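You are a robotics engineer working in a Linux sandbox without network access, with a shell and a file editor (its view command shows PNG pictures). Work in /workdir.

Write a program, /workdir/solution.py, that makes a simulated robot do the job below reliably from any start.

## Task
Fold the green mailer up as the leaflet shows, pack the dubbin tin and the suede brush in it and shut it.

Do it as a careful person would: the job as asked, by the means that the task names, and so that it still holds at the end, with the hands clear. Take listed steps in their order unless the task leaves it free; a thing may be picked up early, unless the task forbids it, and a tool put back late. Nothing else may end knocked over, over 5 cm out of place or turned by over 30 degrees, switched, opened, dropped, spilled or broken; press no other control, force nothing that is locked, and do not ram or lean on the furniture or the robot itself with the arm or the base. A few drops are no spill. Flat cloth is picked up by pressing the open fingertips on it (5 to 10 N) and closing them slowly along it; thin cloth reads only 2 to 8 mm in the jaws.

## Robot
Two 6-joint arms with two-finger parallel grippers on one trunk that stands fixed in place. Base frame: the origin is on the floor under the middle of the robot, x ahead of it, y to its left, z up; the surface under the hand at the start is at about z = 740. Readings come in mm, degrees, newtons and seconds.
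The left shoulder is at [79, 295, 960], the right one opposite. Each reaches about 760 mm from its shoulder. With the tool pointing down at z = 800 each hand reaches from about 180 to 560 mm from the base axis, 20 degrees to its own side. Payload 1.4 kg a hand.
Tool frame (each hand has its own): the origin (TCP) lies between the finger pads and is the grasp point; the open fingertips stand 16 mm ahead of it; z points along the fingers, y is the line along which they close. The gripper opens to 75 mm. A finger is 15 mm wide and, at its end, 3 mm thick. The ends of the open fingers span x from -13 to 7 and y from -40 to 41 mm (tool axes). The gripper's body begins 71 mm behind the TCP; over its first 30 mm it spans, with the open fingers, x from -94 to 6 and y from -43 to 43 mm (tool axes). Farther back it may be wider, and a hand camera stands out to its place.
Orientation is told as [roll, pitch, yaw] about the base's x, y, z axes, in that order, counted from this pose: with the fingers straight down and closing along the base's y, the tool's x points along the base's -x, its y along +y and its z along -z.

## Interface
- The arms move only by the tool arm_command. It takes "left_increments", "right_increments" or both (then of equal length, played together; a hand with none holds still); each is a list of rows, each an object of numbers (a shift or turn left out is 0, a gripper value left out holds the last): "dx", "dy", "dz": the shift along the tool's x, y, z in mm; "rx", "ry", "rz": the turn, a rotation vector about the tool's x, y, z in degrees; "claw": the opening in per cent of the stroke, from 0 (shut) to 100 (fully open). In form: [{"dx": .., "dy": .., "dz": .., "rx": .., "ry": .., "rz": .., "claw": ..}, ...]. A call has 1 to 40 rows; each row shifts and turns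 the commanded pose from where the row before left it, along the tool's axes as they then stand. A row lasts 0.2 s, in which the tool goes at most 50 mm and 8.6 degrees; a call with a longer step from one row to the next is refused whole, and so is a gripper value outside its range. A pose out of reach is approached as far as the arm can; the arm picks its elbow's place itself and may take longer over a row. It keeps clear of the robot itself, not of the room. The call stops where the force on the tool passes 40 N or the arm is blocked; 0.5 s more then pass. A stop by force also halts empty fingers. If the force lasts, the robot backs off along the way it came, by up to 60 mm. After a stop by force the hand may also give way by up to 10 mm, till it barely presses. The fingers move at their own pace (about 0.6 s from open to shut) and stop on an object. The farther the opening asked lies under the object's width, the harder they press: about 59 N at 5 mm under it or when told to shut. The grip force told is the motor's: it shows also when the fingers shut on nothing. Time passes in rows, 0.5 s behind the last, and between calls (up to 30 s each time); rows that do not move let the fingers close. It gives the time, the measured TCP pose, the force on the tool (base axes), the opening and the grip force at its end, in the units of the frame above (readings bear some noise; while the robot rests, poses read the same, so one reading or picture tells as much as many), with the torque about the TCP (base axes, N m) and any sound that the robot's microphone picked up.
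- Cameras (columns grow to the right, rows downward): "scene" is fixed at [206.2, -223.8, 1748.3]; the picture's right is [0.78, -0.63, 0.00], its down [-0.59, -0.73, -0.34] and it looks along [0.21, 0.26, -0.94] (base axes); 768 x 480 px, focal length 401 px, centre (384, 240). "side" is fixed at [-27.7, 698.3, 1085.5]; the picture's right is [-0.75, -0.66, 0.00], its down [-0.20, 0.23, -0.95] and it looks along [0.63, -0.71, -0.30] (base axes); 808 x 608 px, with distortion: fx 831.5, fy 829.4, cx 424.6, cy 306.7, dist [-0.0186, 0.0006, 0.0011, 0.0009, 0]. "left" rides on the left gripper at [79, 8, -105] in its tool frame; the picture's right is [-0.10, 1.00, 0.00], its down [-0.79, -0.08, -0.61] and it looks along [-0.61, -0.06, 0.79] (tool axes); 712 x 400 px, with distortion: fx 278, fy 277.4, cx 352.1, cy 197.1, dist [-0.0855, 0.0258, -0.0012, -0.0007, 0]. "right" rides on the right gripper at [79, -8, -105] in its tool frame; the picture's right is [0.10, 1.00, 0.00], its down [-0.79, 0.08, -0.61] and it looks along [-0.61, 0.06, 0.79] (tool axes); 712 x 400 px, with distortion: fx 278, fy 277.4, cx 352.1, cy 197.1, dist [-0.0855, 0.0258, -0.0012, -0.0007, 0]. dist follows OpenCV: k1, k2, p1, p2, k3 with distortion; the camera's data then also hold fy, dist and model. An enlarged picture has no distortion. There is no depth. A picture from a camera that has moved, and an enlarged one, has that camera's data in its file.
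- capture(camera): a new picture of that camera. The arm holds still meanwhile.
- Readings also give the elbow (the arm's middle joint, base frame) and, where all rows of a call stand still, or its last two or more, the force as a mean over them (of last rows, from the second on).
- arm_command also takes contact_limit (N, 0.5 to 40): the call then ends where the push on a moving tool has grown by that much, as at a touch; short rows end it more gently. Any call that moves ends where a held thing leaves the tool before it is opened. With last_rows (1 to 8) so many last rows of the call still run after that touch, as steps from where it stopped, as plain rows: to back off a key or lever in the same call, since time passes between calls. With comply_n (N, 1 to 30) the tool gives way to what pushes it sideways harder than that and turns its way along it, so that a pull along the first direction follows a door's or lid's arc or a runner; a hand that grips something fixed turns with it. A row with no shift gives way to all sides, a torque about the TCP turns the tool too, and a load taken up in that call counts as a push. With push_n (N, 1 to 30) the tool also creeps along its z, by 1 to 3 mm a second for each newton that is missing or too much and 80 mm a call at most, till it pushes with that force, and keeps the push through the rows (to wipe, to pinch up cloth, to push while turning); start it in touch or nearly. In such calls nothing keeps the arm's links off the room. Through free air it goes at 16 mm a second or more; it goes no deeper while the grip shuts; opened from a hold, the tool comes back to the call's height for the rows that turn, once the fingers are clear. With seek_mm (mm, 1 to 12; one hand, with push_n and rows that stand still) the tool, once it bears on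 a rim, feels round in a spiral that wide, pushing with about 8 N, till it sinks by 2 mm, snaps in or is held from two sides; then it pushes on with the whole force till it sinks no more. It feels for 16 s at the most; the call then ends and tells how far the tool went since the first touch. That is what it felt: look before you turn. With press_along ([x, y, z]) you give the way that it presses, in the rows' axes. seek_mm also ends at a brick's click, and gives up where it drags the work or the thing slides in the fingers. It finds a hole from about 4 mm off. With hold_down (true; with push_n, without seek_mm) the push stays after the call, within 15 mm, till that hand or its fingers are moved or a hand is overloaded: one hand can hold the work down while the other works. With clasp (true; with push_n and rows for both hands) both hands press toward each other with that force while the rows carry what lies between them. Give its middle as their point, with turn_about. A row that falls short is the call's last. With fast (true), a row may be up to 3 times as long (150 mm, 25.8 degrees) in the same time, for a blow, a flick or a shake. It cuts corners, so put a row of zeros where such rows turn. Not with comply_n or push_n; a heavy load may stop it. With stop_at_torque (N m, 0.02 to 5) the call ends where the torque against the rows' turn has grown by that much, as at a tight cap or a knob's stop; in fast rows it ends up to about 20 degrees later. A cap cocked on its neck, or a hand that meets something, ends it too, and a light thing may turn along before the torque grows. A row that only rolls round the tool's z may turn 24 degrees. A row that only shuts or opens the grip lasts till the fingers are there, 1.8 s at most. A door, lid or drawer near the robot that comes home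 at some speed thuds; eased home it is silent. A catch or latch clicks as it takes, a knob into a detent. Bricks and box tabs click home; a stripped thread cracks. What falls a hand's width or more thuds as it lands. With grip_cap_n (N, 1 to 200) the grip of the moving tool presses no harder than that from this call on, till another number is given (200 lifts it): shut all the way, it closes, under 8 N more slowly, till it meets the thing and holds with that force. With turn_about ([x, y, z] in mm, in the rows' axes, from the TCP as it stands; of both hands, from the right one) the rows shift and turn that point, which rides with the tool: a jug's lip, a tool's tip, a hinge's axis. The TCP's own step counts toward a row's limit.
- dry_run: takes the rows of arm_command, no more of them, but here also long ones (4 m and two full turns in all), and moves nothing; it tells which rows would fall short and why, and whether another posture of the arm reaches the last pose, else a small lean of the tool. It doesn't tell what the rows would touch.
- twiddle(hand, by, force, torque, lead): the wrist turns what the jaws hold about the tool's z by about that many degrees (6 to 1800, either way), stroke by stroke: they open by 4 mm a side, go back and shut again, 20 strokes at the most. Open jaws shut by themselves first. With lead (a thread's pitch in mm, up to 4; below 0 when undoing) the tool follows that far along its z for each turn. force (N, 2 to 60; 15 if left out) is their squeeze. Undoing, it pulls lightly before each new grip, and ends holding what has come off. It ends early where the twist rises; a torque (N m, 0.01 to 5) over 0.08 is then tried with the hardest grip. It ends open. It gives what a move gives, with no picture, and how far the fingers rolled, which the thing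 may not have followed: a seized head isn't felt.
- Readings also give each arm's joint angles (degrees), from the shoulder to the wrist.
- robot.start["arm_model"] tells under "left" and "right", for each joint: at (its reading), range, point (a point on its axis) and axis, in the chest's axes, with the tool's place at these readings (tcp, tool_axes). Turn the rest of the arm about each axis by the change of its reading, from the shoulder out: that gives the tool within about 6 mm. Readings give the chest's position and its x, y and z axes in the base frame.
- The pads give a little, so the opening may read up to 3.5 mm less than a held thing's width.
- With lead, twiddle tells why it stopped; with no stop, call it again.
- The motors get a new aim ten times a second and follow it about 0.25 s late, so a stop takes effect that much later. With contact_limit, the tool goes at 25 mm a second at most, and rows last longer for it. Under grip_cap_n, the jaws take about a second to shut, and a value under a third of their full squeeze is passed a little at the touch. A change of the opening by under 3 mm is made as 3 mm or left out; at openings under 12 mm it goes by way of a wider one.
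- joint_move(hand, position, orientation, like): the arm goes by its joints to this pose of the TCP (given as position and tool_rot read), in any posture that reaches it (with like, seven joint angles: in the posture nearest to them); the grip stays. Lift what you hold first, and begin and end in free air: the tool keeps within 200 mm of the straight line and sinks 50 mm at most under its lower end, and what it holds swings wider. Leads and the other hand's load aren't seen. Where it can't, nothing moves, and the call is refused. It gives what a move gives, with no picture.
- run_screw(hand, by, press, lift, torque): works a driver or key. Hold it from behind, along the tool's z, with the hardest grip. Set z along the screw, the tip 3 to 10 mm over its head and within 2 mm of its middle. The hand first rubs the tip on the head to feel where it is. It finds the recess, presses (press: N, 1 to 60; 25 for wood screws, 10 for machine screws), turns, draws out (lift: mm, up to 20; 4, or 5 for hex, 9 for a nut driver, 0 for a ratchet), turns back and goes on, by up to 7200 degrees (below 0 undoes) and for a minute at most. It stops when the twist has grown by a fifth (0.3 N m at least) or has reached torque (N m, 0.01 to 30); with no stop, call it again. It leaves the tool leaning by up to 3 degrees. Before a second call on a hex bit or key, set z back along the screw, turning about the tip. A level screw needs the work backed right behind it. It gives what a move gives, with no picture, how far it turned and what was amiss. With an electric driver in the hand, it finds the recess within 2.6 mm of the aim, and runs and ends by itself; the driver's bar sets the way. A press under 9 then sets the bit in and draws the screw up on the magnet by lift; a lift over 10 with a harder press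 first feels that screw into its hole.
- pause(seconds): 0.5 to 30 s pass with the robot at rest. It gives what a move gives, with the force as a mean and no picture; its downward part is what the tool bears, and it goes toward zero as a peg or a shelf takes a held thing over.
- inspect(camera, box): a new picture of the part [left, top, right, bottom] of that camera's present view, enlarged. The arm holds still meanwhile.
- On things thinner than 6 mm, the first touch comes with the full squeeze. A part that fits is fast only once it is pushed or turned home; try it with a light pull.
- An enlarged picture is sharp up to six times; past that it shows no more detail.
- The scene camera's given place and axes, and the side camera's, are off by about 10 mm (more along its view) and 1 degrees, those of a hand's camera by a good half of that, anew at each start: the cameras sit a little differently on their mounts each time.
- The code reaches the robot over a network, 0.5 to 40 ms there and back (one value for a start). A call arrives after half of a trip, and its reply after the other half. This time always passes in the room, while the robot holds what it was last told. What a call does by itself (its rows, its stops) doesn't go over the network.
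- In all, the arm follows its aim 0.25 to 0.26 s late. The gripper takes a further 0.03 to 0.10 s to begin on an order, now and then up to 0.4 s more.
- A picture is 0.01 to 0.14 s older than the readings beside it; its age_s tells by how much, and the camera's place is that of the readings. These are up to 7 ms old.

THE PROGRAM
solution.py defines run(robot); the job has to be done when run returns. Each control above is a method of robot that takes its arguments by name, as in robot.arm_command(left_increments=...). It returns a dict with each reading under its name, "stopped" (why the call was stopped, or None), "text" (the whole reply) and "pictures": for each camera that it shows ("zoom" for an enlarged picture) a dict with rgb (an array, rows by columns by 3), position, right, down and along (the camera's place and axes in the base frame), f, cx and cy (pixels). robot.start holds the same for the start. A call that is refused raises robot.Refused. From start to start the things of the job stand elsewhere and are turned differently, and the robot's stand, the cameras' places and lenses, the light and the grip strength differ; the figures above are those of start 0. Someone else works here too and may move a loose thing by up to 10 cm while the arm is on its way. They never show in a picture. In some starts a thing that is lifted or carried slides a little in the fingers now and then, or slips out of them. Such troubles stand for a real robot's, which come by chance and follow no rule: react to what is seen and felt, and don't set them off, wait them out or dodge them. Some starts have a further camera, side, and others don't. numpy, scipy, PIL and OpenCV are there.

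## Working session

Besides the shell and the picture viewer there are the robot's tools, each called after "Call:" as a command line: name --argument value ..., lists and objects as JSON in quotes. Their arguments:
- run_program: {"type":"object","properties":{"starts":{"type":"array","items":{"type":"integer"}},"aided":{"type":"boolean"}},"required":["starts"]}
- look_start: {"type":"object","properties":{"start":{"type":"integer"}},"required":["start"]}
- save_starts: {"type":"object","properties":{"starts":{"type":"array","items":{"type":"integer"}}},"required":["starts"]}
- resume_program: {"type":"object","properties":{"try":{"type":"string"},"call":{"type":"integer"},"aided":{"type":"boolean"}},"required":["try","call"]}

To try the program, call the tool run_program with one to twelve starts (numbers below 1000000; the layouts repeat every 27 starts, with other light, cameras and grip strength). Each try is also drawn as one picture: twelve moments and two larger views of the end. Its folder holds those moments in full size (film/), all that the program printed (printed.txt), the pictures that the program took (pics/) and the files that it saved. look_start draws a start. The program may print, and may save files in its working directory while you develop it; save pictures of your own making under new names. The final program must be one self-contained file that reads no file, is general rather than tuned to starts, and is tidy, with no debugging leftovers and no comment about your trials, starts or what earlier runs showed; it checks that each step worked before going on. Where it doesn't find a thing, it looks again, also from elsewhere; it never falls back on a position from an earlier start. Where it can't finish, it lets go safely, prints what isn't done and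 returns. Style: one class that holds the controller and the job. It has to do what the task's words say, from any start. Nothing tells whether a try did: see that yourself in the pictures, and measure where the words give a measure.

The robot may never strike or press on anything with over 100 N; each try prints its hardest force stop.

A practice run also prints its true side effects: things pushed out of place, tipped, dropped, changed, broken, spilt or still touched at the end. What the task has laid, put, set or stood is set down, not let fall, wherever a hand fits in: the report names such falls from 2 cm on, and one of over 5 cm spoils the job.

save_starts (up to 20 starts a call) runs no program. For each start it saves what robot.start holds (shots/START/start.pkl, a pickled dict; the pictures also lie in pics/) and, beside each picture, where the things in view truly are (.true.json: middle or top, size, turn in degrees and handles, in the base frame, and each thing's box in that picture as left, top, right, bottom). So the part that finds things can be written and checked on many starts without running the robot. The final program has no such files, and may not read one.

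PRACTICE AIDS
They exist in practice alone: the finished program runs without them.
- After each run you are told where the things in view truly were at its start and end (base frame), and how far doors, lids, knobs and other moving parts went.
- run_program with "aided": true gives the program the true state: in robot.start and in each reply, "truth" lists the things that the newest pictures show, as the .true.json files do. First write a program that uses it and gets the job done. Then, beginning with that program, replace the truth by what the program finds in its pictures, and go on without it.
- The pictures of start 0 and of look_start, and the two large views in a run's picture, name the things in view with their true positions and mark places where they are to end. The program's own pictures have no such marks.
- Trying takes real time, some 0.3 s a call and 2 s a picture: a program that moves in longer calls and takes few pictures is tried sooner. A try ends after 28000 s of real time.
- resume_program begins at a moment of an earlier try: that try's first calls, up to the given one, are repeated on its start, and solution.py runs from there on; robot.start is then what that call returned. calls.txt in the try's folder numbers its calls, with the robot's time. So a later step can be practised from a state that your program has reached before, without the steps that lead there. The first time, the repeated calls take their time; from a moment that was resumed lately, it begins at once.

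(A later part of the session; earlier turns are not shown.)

```bash
cd /workdir && ls && wc -l src/*.py && cat lg.sh && sh lg.sh 080 2>&1 | cut -c1-170 | head -120
```

```text
build.py
dry.py
e1.py
e2.py
e3.py
e4.py
e5.py
e6.py
ed1.py
ed2.py
ed3.py
ed4.py
ed5.py
ed6.py
exp.py
final_mod.py
geo0.py
geo1.py
lay.py
lg.sh
lib0.py
lib1.py
m1.py
m2.py
mk.py
model.py
pics
rect.py
refit.py
rep.py
runs
shots
show.sh
solution.py
src
src_074
src_080
start0
t1.py
t2.py
t3.py
t4.py
t5.py
t6.py
t7.py
t8.py
t9.py
tile.py
v
  152 src/a_head.py
  246 src/b_arms.py
   74 src/c_model.py
  284 src/d_vision.py
   88 src/dev.py
  160 src/e_survey.py
  235 src/f_place.py
  336 src/g_fold.py
  120 src/h_job.py
 1695 total
# lg.sh run[_startN] [from-step to-step]  : summary, or the detail of steps
if [ -z "$2" ]; then for R in $(ls -d runs/$1*); do echo $R; grep -v '^  ' $R/log.txt | grep -v '^ fit.*q0.[7-9][0-9/]* dM([-0-9 .]*)  *\(THOROUGH [a-zA-Z,]*\)\? *[0-9.]*s$' | cut -c1-200; done
else R=$(ls -d runs/$1* | head -1); awk -v a="$2" -v b="${3:-$2}" '/^#/{k=substr($1,2)+0; s=1} (s&&k>=a&&k<=b)||(!s&&a<0)' $R/log.txt | grep -v ' retire .*|[ ]*$' | sed 's/ *$//; s/ |$//' | cut -c1-200; fi
runs/080_start0
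BEARINGS edge 292.0 end 484.0 hub [420.  50.] desk [445.  50.] berth [420.  89. 180.] mount [-2.7  0.1  2.3] [0.5 0.7 5. ] err [ 0.9  0.6  1.7 -1.5 -1.6  2.1  0.9 -2.3  1
#0 t22.8 [M=410,142,-117] -> set the brush aside
#1 t50.3 [M=410,142,-117] -> turn the blank through its last 90 degrees
#2 t77.2 [M=366,123,-156] -> turn the blank through its last 30 degrees
#3 t97.0 [M=383,115,-163] -> turn the blank through its last 30 degrees
#4 t116.0 [M=398,110,-168] -> lift the tuck flap
#5 t156.8 [lid=18 M=398,110,-168] -> break the walls' creases
#6 t224.8 [F=19 B=20 lid=29 M=391,116,-167] -> raise the front wall
#7 t278.1 [F=91 B=20 lid=29 lfe=-27 rfe=-27 M=391,116,-167] -> raise the back wall
#8 t329.3 [F=82 B=79 lid=-2 tk=-2 lfe=-27 rfe=-27 M=390,120,-165] -> turn the box to face the robot
#9 t357.1 [F=82 B=80 lid=3 lfe=-27 rfe=-27 M=441,45,-91] -> fold the right ears in
#10 t419.7 [F=78 B=73 lid=3 lfe=-27 rfe=93 rbe=78 M=442,49,-91] -> fold the left ears in
#11 t487.1 [F=76 B=74 lid=2 lfe=99 lbe=76 rfe=93 rbe=78 M=444,44,-91] -> curl the right flap
#12 t534.4 [F=76 B=74 lid=2 lfe=99 lbe=76 rfe=93 rbe=78 rt=15 ri=8 M=442,46,-91] -> square the walls for the right side
#13 t594.6 [F=91 B=79 lfe=99 lbe=76 rfe=93 rbe=78 rt=15 ri=8 M=441,46,-91] -> raise the right wall
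#14 t650.6 [F=91 B=78 lfe=99 lbe=76 rfe=93 rbe=78 ro=51 rt=39 ri=24 M=439,48,-91] -> roll the right wall in
#15 t737.4 [F=91 B=79 lfe=99 lbe=76 rfe=90 rbe=78 ro=52 rt=39 ri=71 M=439,48,-91] -> square the walls for the right side
#16 t791.3 [F=91 B=71 lfe=99 lbe=76 rfe=90 rbe=78 ro=50 rt=39 ri=71 M=438,48,-91] -> roll the right wall in
!! roll the right wall in: the right hand was stopped
 fit53 scene q0.93/263 dM(0 6 -0.0)  OFF ro:54/83  2.3s
#17 t831.8 [F=90 B=72 lfe=99 lbe=76 rfe=93 rbe=78 ro=83 rt=34 ri=71 M=434,51,-91] -> square the walls for the right side
#18 t888.8 [F=90 B=74 lfe=99 lbe=76 rfe=93 rbe=78 ro=50 rt=34 ri=71 M=434,52,-91] -> roll the right wall in
!! roll the right wall in: the right hand was stopped
 fit59 scene q0.91/278 dM(-0 6 -0.6)  OFF ro:54/88  2.3s
 fit60 scene q0.92/264 dM(-0 6 -0.6)  OFF ro:54/88 THOROUGH ro,rt,ri 2.1s
#19 t933.8 [F=90 B=76 lfe=98 lbe=76 rfe=93 rbe=78 ro=88 rt=35 ri=71 M=429,55,-90] -> square the walls for the right side
#20 t984.9 [F=90 B=73 lfe=98 lbe=76 rfe=93 rbe=78 ro=50 rt=35 ri=71 M=428,55,-90] -> roll the right wall in
!! roll the right wall in: the right hand was stopped
 fit66 scene q0.96/254 dM(-1 6 -0.5)  OFF ro:54/89  1.9s
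#21 t1030.1 [F=90 B=74 lfe=98 lbe=76 rfe=93 rbe=78 ro=89 rt=34 ri=71 M=426,57,-90] -> square the walls for the right side
#22 t1075.9 [F=90 B=75 lfe=98 lbe=76 rfe=93 rbe=78 ro=50 rt=34 ri=71 M=425,58,-90] -> roll the right wall in
!! roll the right wall in: the right hand was stopped
 fit72 scene q0.95/281 dM(-1 6 -0.2)  OFF ro:53/89  2.4s
#23 t1115.9 [F=90 B=76 lfe=98 lbe=76 rfe=93 rbe=78 ro=89 rt=29 ri=71 M=421,62,-90] -> square the walls for the right side
!! Not done: could not square the walls for the right side (5 tries were not enough); the steps after that are left undone.
END t1116 calls 622 wall 1078
runs/080_start11
BEARINGS edge 296.0 end 440.0 hub [420.  34.] desk [445.  34.] berth [420.  33. 180.] mount [-2.4  2.6  2.1] [ 2.   3.4 -1.3] err [-1.2 -4.1 -0.5  2.7  2.5 -0.2 -1.4  1.3
#0 t23.9 [M=534,54,115] -> set the brush aside
#1 t50.9 [M=534,54,115] -> turn the blank through its last 90 degrees
#2 t75.5 [M=471,18,150] -> turn the blank through its last 60 degrees
#3 t97.7 [M=476,61,163] -> turn the blank through its last 30 degrees
#4 t118.5 [M=500,49,168] -> slide the blank between the hands
#5 t139.8 [M=449,37,169] -> lift the tuck flap
 fit17 scene q0.95/322 dM(-0 -8 -0.3)  OFF tk:10/1  0.9s
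#6 t181.4 [lid=22 M=449,37,169] -> break the walls' creases
 fit20 scene q0.99/247 dM(-0 -8 0.0)  OFF F:17/21 lid:29/25  1.8s
#7 t253.8 [F=21 B=28 lid=25 tk=-7 M=450,40,169] -> raise the front wall
 fit23 scene q0.96/317 dM(-0 -8 0.2)  OFF lid:29/25  2.6s
#8 t310.4 [F=88 B=28 lid=25 tk=-7 lfe=-15 rfe=-15 M=450,40,169] -> raise the back wall
#9 t363.0 [F=86 B=83 lid=-12 tk=-8 lfe=-15 lbe=-7 rfe=-15 rbe=-7 M=450,40,169] -> turn the box to face the robot
#10 t394.8 [F=86 B=84 lid=-7 tk=-8 lfe=-15 lbe=-7 rfe=-15 rbe=-7 M=451,52,-92] -> fold the right ears in
#11 t456.9 [F=75 B=72 lid=-8 tk=-8 lfe=-15 lbe=-7 rfe=93 rbe=80 M=450,52,-92] -> fold the left ears in
#12 t518.5 [F=82 B=78 lid=-8 tk=-8 lfe=92 lbe=86 rfe=93 rbe=80 M=450,52,-92] -> curl the right flap
#13 t565.9 [F=82 B=77 lid=-8 tk=-8 lfe=92 lbe=86 rfe=93 rbe=80 M=448,54,-92] -> curl the right flap
#14 t612.2 [F=82 B=77 lid=-8 tk=-8 lfe=92 lbe=86 rfe=93 rbe=80 rt=8 ri=12 M=445,56,-92] -> square the walls for the right side
#15 t667.0 [F=88 B=83 lid=-9 tk=-8 lfe=92 lbe=86 rfe=93 rbe=80 rt=8 ri=12 M=444,58,-91] -> raise the right wall
#16 t722.2 [F=88 B=81 lid=-9 tk=-8 lfe=92 lbe=86 rfe=93 rbe=80 ro=51 rt=44 ri=14 M=441,60,-91] -> roll the right wall in
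 fit54 scene q0.94/270 dM(0 -8 0.2)  OFF rbe:80/89 rsum:106/178  2.0s
#17 t796.4 [F=87 B=83 lid=-10 tk=-8 lfe=92 lbe=86 rfe=90 rbe=89 ro=90 rt=72 ri=106 M=439,61,-91] -> square the walls for the right side
 fit57 scene q0.91/272 dM(1 -9 0.7)  OFF rbe:80/90 rsum:124/178  1.6s
#18 t846.7 [F=87 B=88 lid=-13 tk=-8 lfe=92 lbe=86 rfe=90 rbe=90 ro=90 rt=72 ri=106 M=439,67,-89] -> roll the right wall in
 fit60 scene q0.90/272 dM(1 -9 0.7)  OFF rbe:81/89 rsum:128/178  2.2s
#19 t920.8 [F=86 B=84 lid=-13 tk=-8 lfe=92 lbe=86 rfe=89 rbe=89 ro=90 rt=74 ri=104 M=438,68,-89] -> roll the right wall in
 fit63 scene q0.88/272 dM(1 -10 0.8)  OFF rbe:81/89 rsum:137/179  2.3s
#20 t995.2 [F=86 B=84 lid=-13 tk=-8 lfe=92 lbe=86 rfe=89 rbe=89 ro=90 rt=75 ri=104 M=437,69,-89] -> square the walls for the right side
 fit66 scene q0.78/290 dM(1 -9 1.1)  OFF rbe:81/90 rsum:139/179  1.7s
 fit67 scene q0.78/290 dM(1 -9 1.0)  OFF rbe:81/90 rsum:139/179 THOROUGH F 0.6s
#21 t1044.5 [F=86 B=88 lid=-11 tk=-8 lfe=92 lbe=86 rfe=90 rbe=90 ro=90 rt=75 ri=104 M=439,74,-86] -> roll the right wall in
 fit70 scene q0.77/295 dM(2 -10 1.1)  OFF  rsum:138/179  2.2s
 fit71 scene q0.77/295 dM(2 -10 1.1)  OFF  rsum:138/179 THOROUGH F 0.5s
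#22 t1119.1 [F=86 B=85 lid=-11 tk=-8 lfe=92 lbe=86 rfe=89 rbe=89 ro=90 rt=75 ri=104 M=437,75,-86] -> roll the right wall in
 fit74 scene q0.77/293 dM(1 -9 1.1)  OFF  rsum:138/179  2.2s
 fit75 scene q0.77/293 dM(1 -9 1.1)  OFF  rsum:138/179 THOROUGH F 0.6s
#23 t1193.7 [F=86 B=84 lid=-11 tk=-8 lfe=92 lbe=86 rfe=89 rbe=89 ro=90 rt=75 ri=104 M=436,75,-86] -> turn the box to face the robot
 fit77 scene q0.87/268 dM(1 -10 0.3)  OFF lid:-1/-5 rbe:82/90 rsum:138/179  1.5s
#24 t1219.8 [F=86 B=92 lid=-5 tk=-4 lfe=92 lbe=86 rfe=89 rbe=90 ro=90 rt=75 ri=104 M=448,45,-88] -> roll the right wall in
!! Not done: could not roll the right wall in (5 tries were not enough); the steps after that are left undone.
END t1220 calls 679 wall 1230
runs/080_start14
BEARINGS edge 296.0 end 292.0 hub [420. -50.] desk [445. -50.] berth [420   0 180] mount [-4.1 -5.   3.7] [ 5.9 -4.2 -6.5] err [ 1.8  0.8  1.6  1.1 -1.4  0.3 -2.6 -0.   3
#0 t21.3 [M=458,-176,146] -> set the tin aside
#1 t46.4 [M=458,-176,146] -> set the brush aside
#2 t73.9 [M=458,-176,146] -> slide the blank to where it can be turned
#3 t96.4 [M=471,-32,151] -> turn the blank through its last 30 degrees
#4 t117.9 [M=481,-3,161] -> turn the blank through its last 30 degrees
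#5 t138.6 [M=482,20,169] -> slide the blank between the hands
#6 t159.6 [M=445,14,170] -> lift the tuck flap
#7 t202.6 [lid=20 M=444,14,170] -> break the walls' creases
 fit21 scene q0.97/231 dM(-3 -3 0.2)  OFF F:17/20 B:22/26 lid:29/24  1.7s
#8 t276.7 [F=20 B=26 lid=24 tk=-3 M=443,20,171] -> raise the front wall
 fit24 scene q0.97/206 dM(-2 -1 0.1)  OFF B:22/26 lid:29/24 lfe:3/-13  2.5s
#9 t330.9 [F=87 B=26 lid=24 tk=-3 lfe=-13 rfe=-13 M=443,20,171] -> raise the back wall
 fit27 scene q0.97/193 dM(-3 0 -0.4)  OFF lfe:4/-13  2.6s
#10 t386.8 [F=86 B=81 lid=-17 tk=-4 lfe=-13 lbe=-3 rfe=-13 rbe=-3 M=444,29,175] -> turn the box to face the robot
 fit29 scene q0.92/324 dM(-2 0 0.3)  OFF lfe:-0/-13  1.2s
#11 t415.2 [F=86 B=84 lid=2 tk=4 lfe=-13 lbe=-3 rfe=-13 rbe=-3 M=442,-46,-91] -> fold the right ears in
#12 t476.7 [F=79 B=75 lid=2 tk=4 lfe=-13 lbe=-3 rfe=92 rbe=84 M=442,-45,-91] -> fold the left ears in
#13 t545.7 [F=79 B=76 lid=2 tk=4 lfe=95 lbe=90 rfe=92 rbe=84 M=441,-46,-91] -> curl the right flap
#14 t594.4 [F=79 B=76 lid=2 tk=4 lfe=95 lbe=90 rfe=92 rbe=84 rt=9 ri=22 M=438,-43,-91] -> square the walls for the right side
#15 t650.5 [F=87 B=83 lid=2 tk=4 lfe=95 lbe=90 rfe=92 rbe=84 rt=9 ri=22 M=437,-42,-90] -> raise the right wall
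#16 t704.8 [F=87 B=83 lid=2 tk=4 lfe=94 lbe=90 rfe=92 rbe=84 ro=51 rt=49 ri=22 M=432,-38,-90] -> roll the right wall in
#17 t764.4 [F=88 B=88 lid=2 tk=4 lfe=94 lbe=90 rfe=89 rbe=89 ro=90 rt=80 ri=99 M=432,-38,-90] -> curl the left flap
#18 t811.3 [F=88 B=88 lid=-2 tk=6 lfe=94 lbe=90 rfe=89 rbe=89 ro=90 rt=80 ri=99 M=430,-39,-90] -> curl the left flap
#19 t859.4 [F=88 B=88 lid=-2 tk=6 lfe=94 lbe=90 lt=18 li=10 rfe=89 rbe=89 ro=90 rt=80 ri=99 M=427,-41,-90] -> raise the left wall
 fit57 scene q0.69/332 dM(-1 -1 -0.1)  OFF  lsum:50/67  3.0s
#20 t914.8 [F=88 B=88 lid=-2 tk=6 lfe=89 lbe=89 lo=50 lt=56 li=11 rfe=89 rbe=89 ro=90 rt=80 ri=99 M=425,-43,-90] -> roll the left wall in
#21 t971.1 [F=89 B=89 lid=-2 tk=6 lfe=90 lbe=90 lo=90 lt=81 li=98 rfe=90 rbe=90 ro=90 rt=80 ri=99 M=424,-44,-90] -> pack the brush
#22 t1008.8 [F=89 B=89 lid=-2 tk=6 lfe=90 lbe=90 lo=90 lt=81 li=98 rfe=90 rbe=90 ro=90 rt=80 ri=99 M=433,-46,-89] brush(29 3 15 -1) -> pack the tin
#23 t1040.0 [F=89 B=89 lid=-2 tk=6 lfe=90 lbe=90 lo=90 lt=81 li=98 rfe=90 rbe=90 ro=90 rt=80 ri=99 M=433,-46,-89] tin(-27 4 13 ) brush(29 3 15 -1) -> fold the right wing
#24 t1104.4 [F=89 B=90 lid=4 tk=3 lfe=90 lbe=90 lo=90 lt=81 li=98 rfe=90 rbe=90 ro=90 rt=80 ri=99 rw=102 M=440,-44,-89] tin(-27 1 13 ) brush(30 -1 15 -1) -> fold the left
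 fit71 scene q0.91/205 dM(-0 -0 0.4)  OFF B:94/90 lid:-0/4  1.8s
#25 t1168.7 [F=90 B=90 lid=4 tk=4 lfe=90 lbe=90 lo=90 lt=81 li=98 lw=102 rfe=90 rbe=90 ro=90 rt=80 ri=99 rw=102 M=447,-47,-90] tin(-27 -2 13 ) brush(29 -3 15 0) -> turn t
#26 t1194.5 [F=90 B=91 lid=4 tk=4 lfe=90 lbe=90 lo=90 lt=81 li=98 lw=102 rfe=90 rbe=90 ro=90 rt=80 ri=99 rw=102 M=440,7,-1] tin(-34 -7 13 ) brush(23 -5 15 0) -> bend the 
#27 t1244.0 [F=90 B=90 tk=54 lfe=90 lbe=90 lo=90 lt=81 li=98 lw=102 rfe=90 rbe=90 ro=90 rt=80 ri=99 rw=102 M=445,4,-2] tin(-34 -6 13 ) brush(23 -4 15 0) -> close the lid
 fit80 scene q0.97/151 dM(0 -1 0.2)  OFF lid:94/73 rw:95/102 lw:95/102  1.7s
#28 t1289.6 [F=90 B=91 lid=73 tk=101 lfe=90 lbe=90 lo=90 lt=81 li=98 lw=102 rfe=90 rbe=90 ro=90 rt=80 ri=99 rw=102 M=450,3,1] tin(-35 -6 13 ) brush(24 -4 15 -1) -> press 
 fit81 scene q0.97/151 dM(0 -1 0.2)  OFF lid:93/79 tk:86/98 rw:95/102 lw:95/102  0.7s
#29 t1313.7 [F=90 B=90 lid=79 tk=98 lfe=90 lbe=90 lo=90 lt=81 li=98 lw=102 rfe=90 rbe=90 ro=90 rt=80 ri=99 rw=102 M=450,3,1] tin(-34 -6 13 ) brush(23 -3 15 -1) -> None
```

```bash
cd /workdir && cat src/a_head.py src/b_arms.py
```

```text
"""Fold the green mailer, pack the dubbin tin and the suede brush in it and shut it.

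Lengths are in mm and angles in degrees.  The mailer's own frame has its origin on the
bench under the middle of the base panel, y toward the lid and z up.  A side is +1 for
the right and -1 for the left, both of the mailer and of the robot.
"""
from collections import Counter
from contextlib import suppress
from itertools import product

import cv2
import numpy as np
from scipy.spatial.transform import Rotation

BENCH = 740.0
CARD = 3.0
HANDS = {1: "right", -1: "left"}
UP = np.array([0.0, 0.0, 1.0])
TIP = np.array([0.0, 0.0, 16.0])
DOWN = np.diag([-1.0, 1.0, -1.0])


def unit(v):
    return np.asarray(v, float) / np.linalg.norm(v)


def turn(vector):
    return Rotation.from_rotvec(vector, degrees=True).as_matrix()


def spin(angle):
    return turn(UP * angle)


def rotvec(matrix):
    return Rotation.from_matrix(matrix).as_rotvec(degrees=True)


def wrap(angle, period=360):
    return (angle + period / 2) % period - period / 2


def heading(angle):
    return np.array([np.cos(np.radians(angle)), np.sin(np.radians(angle)), 0.0])


def lean(toward, tilt, camera):
    """A hand whose wrist leans by tilt toward one heading, its camera at another."""
    return turn(heading(toward + 90) * tilt) @ spin(camera - 180) @ DOWN


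def wall_hand(outward, back=27):
    """A hand astride a side wall, leaning back toward the robot and out from the box."""
    return turn([0, outward, 0]) @ lean(-90, back, -90)


def bench_hand(side, point):
    """A hand at this point of the bench: leaning toward the robot if far, its camera turned aside if near."""
    return lean(180, np.clip((point[0] - 280) / 7, 0, 36), 180 + side * np.clip(420 - point[0], 0, 70))


def tuck_hand(tilt, camera=180, skew=20):
    """A hand astride the tuck flap, leaning toward the box's front and toward its own camera."""
    return lean(-90, tilt, camera) @ turn([0, -skew, 0])


def upright(angle):
    """The direction that rises by this angle from the mailer's y."""
    return np.array([0.0, np.cos(np.radians(angle)), np.sin(np.radians(angle))])


def tuck_edge(front, back, lid, tuck, width=42.4):
    """A point on the tuck flap while the front wall lies on the bench and the rest is lifted."""
    links = zip((107, 49.1, 103.5, width), np.cumsum([front, back, lid, tuck]))
    return (0, -53.5, CARD / 2) + sum(length * upright(angle) for length, angle in links)


def on_tuck(ajar, tuck=0, along=0, off=0):
    """A point along the tuck flap and off its outer face, while the lid stands ajar by this angle."""
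    way = 180 - ajar + tuck
    return (0, 53.5, 50.6) + 103.5 * upright(180 - ajar) + along * upright(way) + off * upright(way - 90)


def oblong(x0, x1, y0, y1):
    return [(x0, y0), (x1, y0), (x1, y1), (x0, y1)]


def die_line():
    """The blank's panels: parent, a point of the crease, the crease's axis, outline."""
    ear = np.array([(84.8, 56.5), (129.6, 56.5), (133.4, 60.5), (133.4, 83.4), (108.7, 97.7), (84.8, 99)])
    wing = [(76.8, 105.3), (89, 108.5), (106, 127), (116.6, 148.3), (116.6, 185.1), (76.8, 199.5)]
    tuck = np.array([(72.3, 206.1), (72.3, 228), (70.7, 235), (66.2, 242), (59, 247), (51, 248.5)])
    panels = {
        "base": (None, (0, 0), (0, 0), oblong(-88.2, 88.2, -53.5, 53.5)),
        "front": ("base", (0, -53.5), (-1, 0), oblong(-84.8, 84.8, -101, -53.5)),
        "back": ("base", (0, 53.5), (1, 0), oblong(-84.8, 84.8, 53.5, 102.6)),
        "lid": ("back", (0, 102.6), (1, 0), oblong(-76.8, 76.8, 102.6, 206.1)),
        "tuck": ("lid", (0, 206.1), (1, 0), np.vstack([tuck, tuck[::-1] * (-1, 1)])),
    }
    for side, word in HANDS.items():
        for name, parent, x, outline in (
                ("front ear", "front", 84.8, ear[::-1] * (1, -1)),
                ("back ear", "back", 84.8, ear),
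                ("outer", "base", 88.2, oblong(88.2, 137.3, -53.5, 53.5)),
                ("top", f"{word} outer", 137.3, oblong(137.3, 144, -50.2, 50.2)),
                ("inner", f"{word} top", 144, [(144, -49.7), (189.8, -47), (189.8, 47), (144, 49.7)]),
                ("wing", "lid", 76.8, wing)):
            panels[f"{word} {name}"] = (parent, (side * x, 0), (0, -side), np.array(outline)[::side] * (side, 1))
    return {name: (*rest, np.array(outline, float)) for name, (*rest, outline) in panels.items()}


PANELS = die_line()

# The estimated state: the mailer's x, y and yaw, the angle of each crease, and the errors
# (a turn and a shift) of the right hand, the left hand and the scene camera (0).
POSE = slice(0, 3)
CREASES = {name: 3 + index for index, name in enumerate(list(PANELS)[1:])}
ERRORS = {1: slice(19, 25), -1: slice(25, 31), 0: slice(31, 37)}

# Outline seen from above, and the heights between which the thing shows its colour.
THINGS = {
    "tin": (np.array([27 * heading(angle)[:2] for angle in range(0, 360, 15)]), (0, 20)),
    "brush": (np.array(oblong(-47.5, 47.5, -17, 17)), (10, 24)),
}
CELL = 4.0
ROOM = (np.array([100.0, -600.0]), np.array([900.0, 600.0]))
GOOD_FIT = 0.6
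LONG_ARMED = ("front", "back", "lid")
CHAINS = (("back", "lid"), ("right outer", "right inner"), ("left outer", "left inner"))

# A finger's cross-sections (z from the tip, span in x, thickness), and the peaks of the open fingers.
FINGER = ((2, (-9, 7), 3), (-24, (-31, 8), 7), (-50, (-56, 8), 17))
FINGERTIPS = np.array([(5.0, -40.0, 0.0), (5.0, 40.0, 0.0)])
# The arm's links from the shoulder out, and from the last joints' crossing to the fingertips (tool axes).
SHOULDER, UPPER_ARM, FOREARM, WRIST, KNUCKLE = 20.0, 264.0, 252.0, 74.0, np.array([45.0, 0.0, 181.0])
REACH, WRIST_RANGE = 504.0, (-69.0, 97.0)
JOINT_STIFFNESS = {0: 250e3, 1: 300e3, 3: 300e3, 4: 18e3, 5: 25e3, 6: 8e3}

# The angles between which each kind of crease can come to rest.
SPANS = {"front": (-3, 108), "back": (-3, 108), "lid": (-60, 96), "tuck": (-18, 126), "ear": (-96, 120),
         "outer": (-6, 108), "top": (-6, 96), "inner": (-50, 114), "wing": (-18, 126)}

# For sliding the flat blank: its centre of friction and the friction's mean radius, and
# spots on its right half where a fingertip can turn it, each with the way to push.
BLANK_CENTRE, BLANK_GYRATION, BLANK_RADIUS = np.array([0.0, 52.0, 0.0]), 125.0, 215.0
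PUSHES = (((168, -48.3, 0), (0, 1, 0)), ((168, 48.3, 0), (0, -1, 0)), ((72.3, 220, 0), (-1, 0, 0)))
GRIP_TILT = 34
TRIES = 5


class MailerPacker:
    """The controller of the two arms, and the job."""

    def __init__(self, robot):
        self.robot, self.reply = robot, robot.start
        self.arms, self.chest = robot.start["arm_model"], np.array(robot.start["chest position"], float)
        self.command = {side: self.reading(side) for side in HANDS}
        self.point = dict.fromkeys(HANDS, np.zeros(3))
        self.mount = dict.fromkeys(HANDS, np.zeros(3))
        self.busy, self.holding, self.clicks = set(), {}, Counter()
        self.state = np.r_[450.0, np.zeros(36)]
        self.spread = np.diag(np.r_[999, 999, 360, [0.3] * 16, ([3] * 3 + [4] * 3) * 2, [0.8] * 3, [9] * 3] ** 2.0)
        self.bent, self.unsure, self.random = set(), set(), np.random.default_rng(0)
        self.cells = np.stack(np.meshgrid(*(np.arange(a, b, CELL) for a, b in zip(*ROOM)), indexing="ij"), -1)
        self.bare = np.zeros(self.cells.shape[:2], bool)
        self.wood, self.things, self.contents, self.tries = {}, {}, {}, Counter()
        self.use_frame((0, 0, 0))
        self.build_model()

    # ------------------------------------------------------------ the arms

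    def reading(self, side):
        hand = HANDS[side]
        rotation = Rotation.from_euler("xyz", self.reply[f"{hand}_tool_rot"], degrees=True).as_matrix() @ DOWN
        return np.array(self.reply[f"{hand}_position"], float), rotation

    def opening(self, side):
        return self.reply[f"{HANDS[side]}_opening"]

    def shoulder(self, side):
        return self.chest + np.multiply(self.arms[HANDS[side]]["point"][0], (1, 1, 0))

    def overreach(self, side, tips, rotations):
        """How far these poses of the fingertips in the room lie beyond the elbow's or the wrist's range."""
        fingers = rotations[..., 2]
        knuckle = tips - rotations @ KNUCKLE - self.shoulder(side)
        radius = np.linalg.norm(knuckle[..., :2], axis=-1)
        pitch = np.arctan2(fingers[..., 2], (fingers[..., :2] * knuckle[..., :2]).sum(-1) / radius)
        out, up = radius - SHOULDER - WRIST * np.cos(pitch), knuckle[..., 2] - WRIST * np.sin(pitch)
        span = np.hypot(out, up)
        droop = np.arccos(np.clip((span ** 2 + FOREARM ** 2 - UPPER_ARM ** 2) / (2 * span * FOREARM), -1, 1))
        bend = np.degrees(np.arctan2(up, out) - droop - pitch)
        return np.maximum(span - REACH, 2 * np.maximum(bend - WRIST_RANGE[1], WRIST_RANGE[0] - bend))

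    def within_reach(self, side, point, rotation):
        """The hand's turn, leaned to or from the shoulder as far as it takes to reach the point."""
        home = self.basis.T @ (self.shoulder(side) - self.origin) - point
        axis = unit(np.cross(UP, home))
        for angle in sorted(range(-30, 41), key=abs):
            position, facing = self.to_robot(side, point, turn(axis * angle) @ rotation)
            if self.overreach(side, position + facing @ TIP, facing) < 0:
                return turn(axis * angle) @ rotation
        return rotation

    def use_frame(self, pose, mirror=1):
        """Give all places in this frame from now on.  Steps are written for the right hand and mirrored."""
        self.origin, self.mirror = np.array([pose[0], pose[1], BENCH]), mirror
        self.basis = spin(pose[2]) * (mirror, 1, 1)

    def to_frame(self, side, position, rotation):
        """The working point and the turn of a hand in the frame, from a pose as the robot tells it."""
        error = self.state[ERRORS[side]]
        turned = self.basis.T @ rotation @ turn(error[:3]) * (1, self.mirror, 1)
        tip = position + rotation @ (TIP + error[3:])
        return self.basis.T @ (tip - self.origin) + turned @ self.point[side], turned

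    def to_robot(self, side, point, turned):
        error = self.state[ERRORS[side]]
        rotation = (self.basis @ turned * (1, self.mirror, 1)) @ turn(-error[:3])
        tip = self.origin + self.basis @ (point - turned @ self.point[side])
        return tip - rotation @ (TIP + error[3:]), rotation

    def tip(self, side):
        return self.to_frame(side, *self.reading(side))[0]

    def aim(self, side):
        return self.to_frame(side, *self.command[side])[0]

    def attitude(self, side):
        return self.to_frame(side, *self.command[side])[1]

    def use_finger(self, side, rotation, opening, toward):
        """Work with the end of the finger that lies in this direction."""
        self.point[side] = np.array([0, np.sign(rotation[:, 1] @ toward) * opening / 2, 0])

    def rows(self, side, points, rotations=None, step=30):
        """Rows that take the working point through these points, with one turn for all or one for each."""
        points = np.reshape(points, (-1, 3)).astype(float)
        rotations = np.broadcast_to(self.attitude(side) if rotations is None else rotations, (len(points), 3, 3))
        rows = []
        for point, rotation in zip(points, rotations):
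            start, turned = self.to_frame(side, *self.command[side])
            swing = rotvec(turned.T @ self.within_reach(side, point, rotation))
            count = int(max(np.linalg.norm(point - start) / step, np.linalg.norm(swing) / 7)) + 1
            for share in np.arange(1, count + 1) / count:
                here, facing = self.command[side]
                there, next_facing = self.command[side] = self.to_robot(
                    side, start + (point - start) * share, turned @ turn(swing * share))
                change = np.r_[facing.T @ (there - here), rotvec(facing.T @ next_facing)]
                rows.append(dict(zip(("dx", "dy", "dz", "rx", "ry", "rz"), change.tolist())))
        return rows

    def send(self, side, rows, **options):
        """Play the rows.  Tells whether a touch ended them; any other stop ends the step."""
        self.busy.add(side)
        for first in range(0, len(rows), 40):
            self.reply = self.robot.arm_command(**{f"{HANDS[side]}_increments": rows[first:first + 40]}, **options)
            self.clicks[side] += str(self.reply.get("heard")).count("click")
            if self.reply["stopped"]:
                self.command = {each: self.reading(each) for each in HANDS}
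                if "contact_limit" in options:
                    return True
                raise RuntimeError(f"the {HANDS[side]} hand was stopped")
            if any(key.startswith(f"{HANDS[side]} hand out of reach") for key in self.reply):
                shortfall = np.linalg.norm(self.aim(side) - self.tip(side))
                self.command[side] = self.reading(side)
                if shortfall > 20:
                    raise RuntimeError(f"the {HANDS[side]} hand fell short")
        return False

    def move(self, side, points, rotations=None, opening=None, step=30, rest=0, **options):
        rows = self.rows(side, points, rotations, step) + [{"dx": 0.0}] * rest
        if opening is not None:
            rows = [{**row, "claw": opening / 0.75} for row in rows]
        return self.send(side, rows, **options)

    def shift(self, side, offset, **options):
        return self.move(side, self.aim(side) + offset, **options)

    def fly(self, side, points, rotations=None, opening=None):
        """Move through free air, and see to it that the hand arrives."""
        self.move(side, points, rotations, opening, step=38, rest=2)
        goal, rotation = self.to_frame(side, *self.command[side])
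        for attempt in range(3):
            point, turned = self.to_frame(side, *self.reading(side))
            if np.linalg.norm(point - goal) < 4 and np.linalg.norm(rotvec(turned.T @ rotation)) < 1.8:
                return
            if attempt:
                self.command[side] = self.reading(side)
            self.move(side, goal, rotation, rest=3)

    def steer(self, side, points, rotations=None, beside=None, tolerance=3, tries=2, give=22):
        """Follow the points under load, making up for the arm's give and for the other hand's."""
        points = np.reshape(points, (-1, 3))
        rotations = np.broadcast_to(self.attitude(side) if rotations is None else rotations, (len(points), 3, 3))
        lead, anchor = self.aim(side) - self.tip(side), beside and self.tip(beside)

        def carried(point):
            return point + (self.tip(beside) - anchor) * (1, 1, 0) if beside else point

        for point, rotation in zip(points, rotations):
            for _ in range(tries):
                self.move(side, carried(point) + lead, rotation, step=10)
                miss = carried(point) - self.tip(side)
                lead, stiff = lead + 0.7 * miss, rotation[:, 2]
                sideways = lead - stiff * (lead @ stiff)
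                lead = sideways * min(1, give / np.linalg.norm(sideways)) + stiff * np.clip(lead @ stiff, -5, 5)
                if np.linalg.norm(miss) < tolerance:
                    break

    def jaws(self, side, opening):
        self.holding.pop(side, None)
        self.send(side, [{"claw": opening / 0.75}])

    def grip(self, side, force, thinnest=0, thickest=75):
        """Shut the fingers with this force, and check what they hold."""
        self.holding[side] = min(75, thickest + 12)
        self.send(side, [{"claw": 0.0}] * 7, grip_cap_n=force)
        if self.opening(side) > thickest:
            self.wait(1)
        self.check_grip(side, thinnest, thickest)

    def check_grip(self, side, thinnest, thickest):
        if not thinnest <= self.opening(side) + 0.5 <= thickest + 1:
            raise RuntimeError(f"the {HANDS[side]} hand does not hold what it should")

    def wait(self, seconds):
        self.reply = self.robot.pause(seconds=seconds)

    def bear_down(self, side, force, **options):
        """Command the pose that makes the soft arm press down with this force and stay as it stands."""
        arm, angles = self.arms[HANDS[side]], self.reply[f"{HANDS[side]}_joint angles"]
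        position, facing = self.reading(side)
        point, turned = self.to_frame(side, position, facing)
        rotation, shift, lead, bend = np.eye(3), self.chest, -0.05 * force * UP, np.zeros(3)
        for joint, stiffness in JOINT_STIFFNESS.items():
            axis, pivot = unit(arm["axis"][joint]), np.array(arm["point"][joint])
            lever = np.cross(rotation @ axis, position + facing @ TIP - rotation @ pivot - shift)
            give = -force * lever[2] / stiffness
            lead, bend = lead + lever * give, bend + rotation @ axis * np.degrees(give)
            swing = turn(axis * (angles[joint] - arm["at"][joint]))
            rotation, shift = rotation @ swing, rotation @ (pivot - swing @ pivot) + shift
        self.move(side, point + lead @ self.basis * (1, 1, 0.8), turn(bend @ self.basis * self.mirror) @ turned,
                  step=4, **options)

    def downward(self, side):
        return (-self.command[side][1][2]).tolist()

    def touch(self, side, x, y, level=0):
        """Lower the working point onto the surface at about this height, and tell where it was met."""
        self.fly(side, [(x, y, level + 30), (x, y, level + 12)])
        for limit in (4, 6, 9):
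            stopped = self.move(side, (x, y, level - 14), step=3, contact_limit=limit)
            if not stopped or self.tip(side)[2] < level + 6:
                break
        self.command[side] = self.reading(side)
        if not level - 9 < self.tip(side)[2] < level + 12:
            raise RuntimeError("the fingertip does not meet the surface where it should")
        return self.tip(side)[2]

    def pin(self, side, x, y, force):
        """Hold the card down at this spot until the hand is lifted."""
        self.touch(side, x, y, CARD)
        self.bear_down(side, force, rest=2, push_n=force, hold_down=True, press_along=self.downward(side))

    def lift(self, side, offset):
        """Take the hand off what it presses on; pressing has moved its command by an untold amount."""
        point, rotation = self.to_frame(side, *self.reading(side))
        self.move(side, [point + UP * 12, point + UP * 12 + offset], rotation, step=20, rest=2)
        self.command[side] = self.reading(side)

    def retire(self, side):
        """Let go, draw the hand back along its fingers, and take it out of the scene camera's view."""
        if side in self.holding:
            self.jaws(side, self.holding[side])
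        self.point[side] = np.zeros(3)
        self.use_frame((0, 0, 0))
        back = -self.attitude(side)[:, 2]
        near = np.linalg.norm(self.tip(side)[:2] - self.state[:2]) < 170
        rise = (205 if near else 130) - self.tip(side)[2]
        if rise > 10:
            way = unit(back + UP)
            with suppress(RuntimeError):
                self.move(side, [self.aim(side) + back * 30, self.aim(side) + back * 15 + way * max(rise, 30) / way[2]])
            self.command[side] = self.reading(side)
        home = np.array([310.0, -400.0 * side, 215.0])
        with suppress(RuntimeError):
            self.move(side, home, lean(0, 0, 180), step=38)
        self.place_arm(side, home)

    def place_arm(self, side, point):
        """Go by the joints to an upright pose, which also makes the command known exactly."""
        position, like = point + UP * (BENCH + TIP[2]), self.arms[HANDS[side]]["at"]
        self.reply = self.robot.joint_move(hand=HANDS[side], position=position.tolist(), orientation=[0, 0, 0],
                                           like=[*like[:4], 70, 90, 0])
        self.command[side] = self.reading(side) if self.reply["stopped"] else (position, DOWN)
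        self.busy.discard(side)
```

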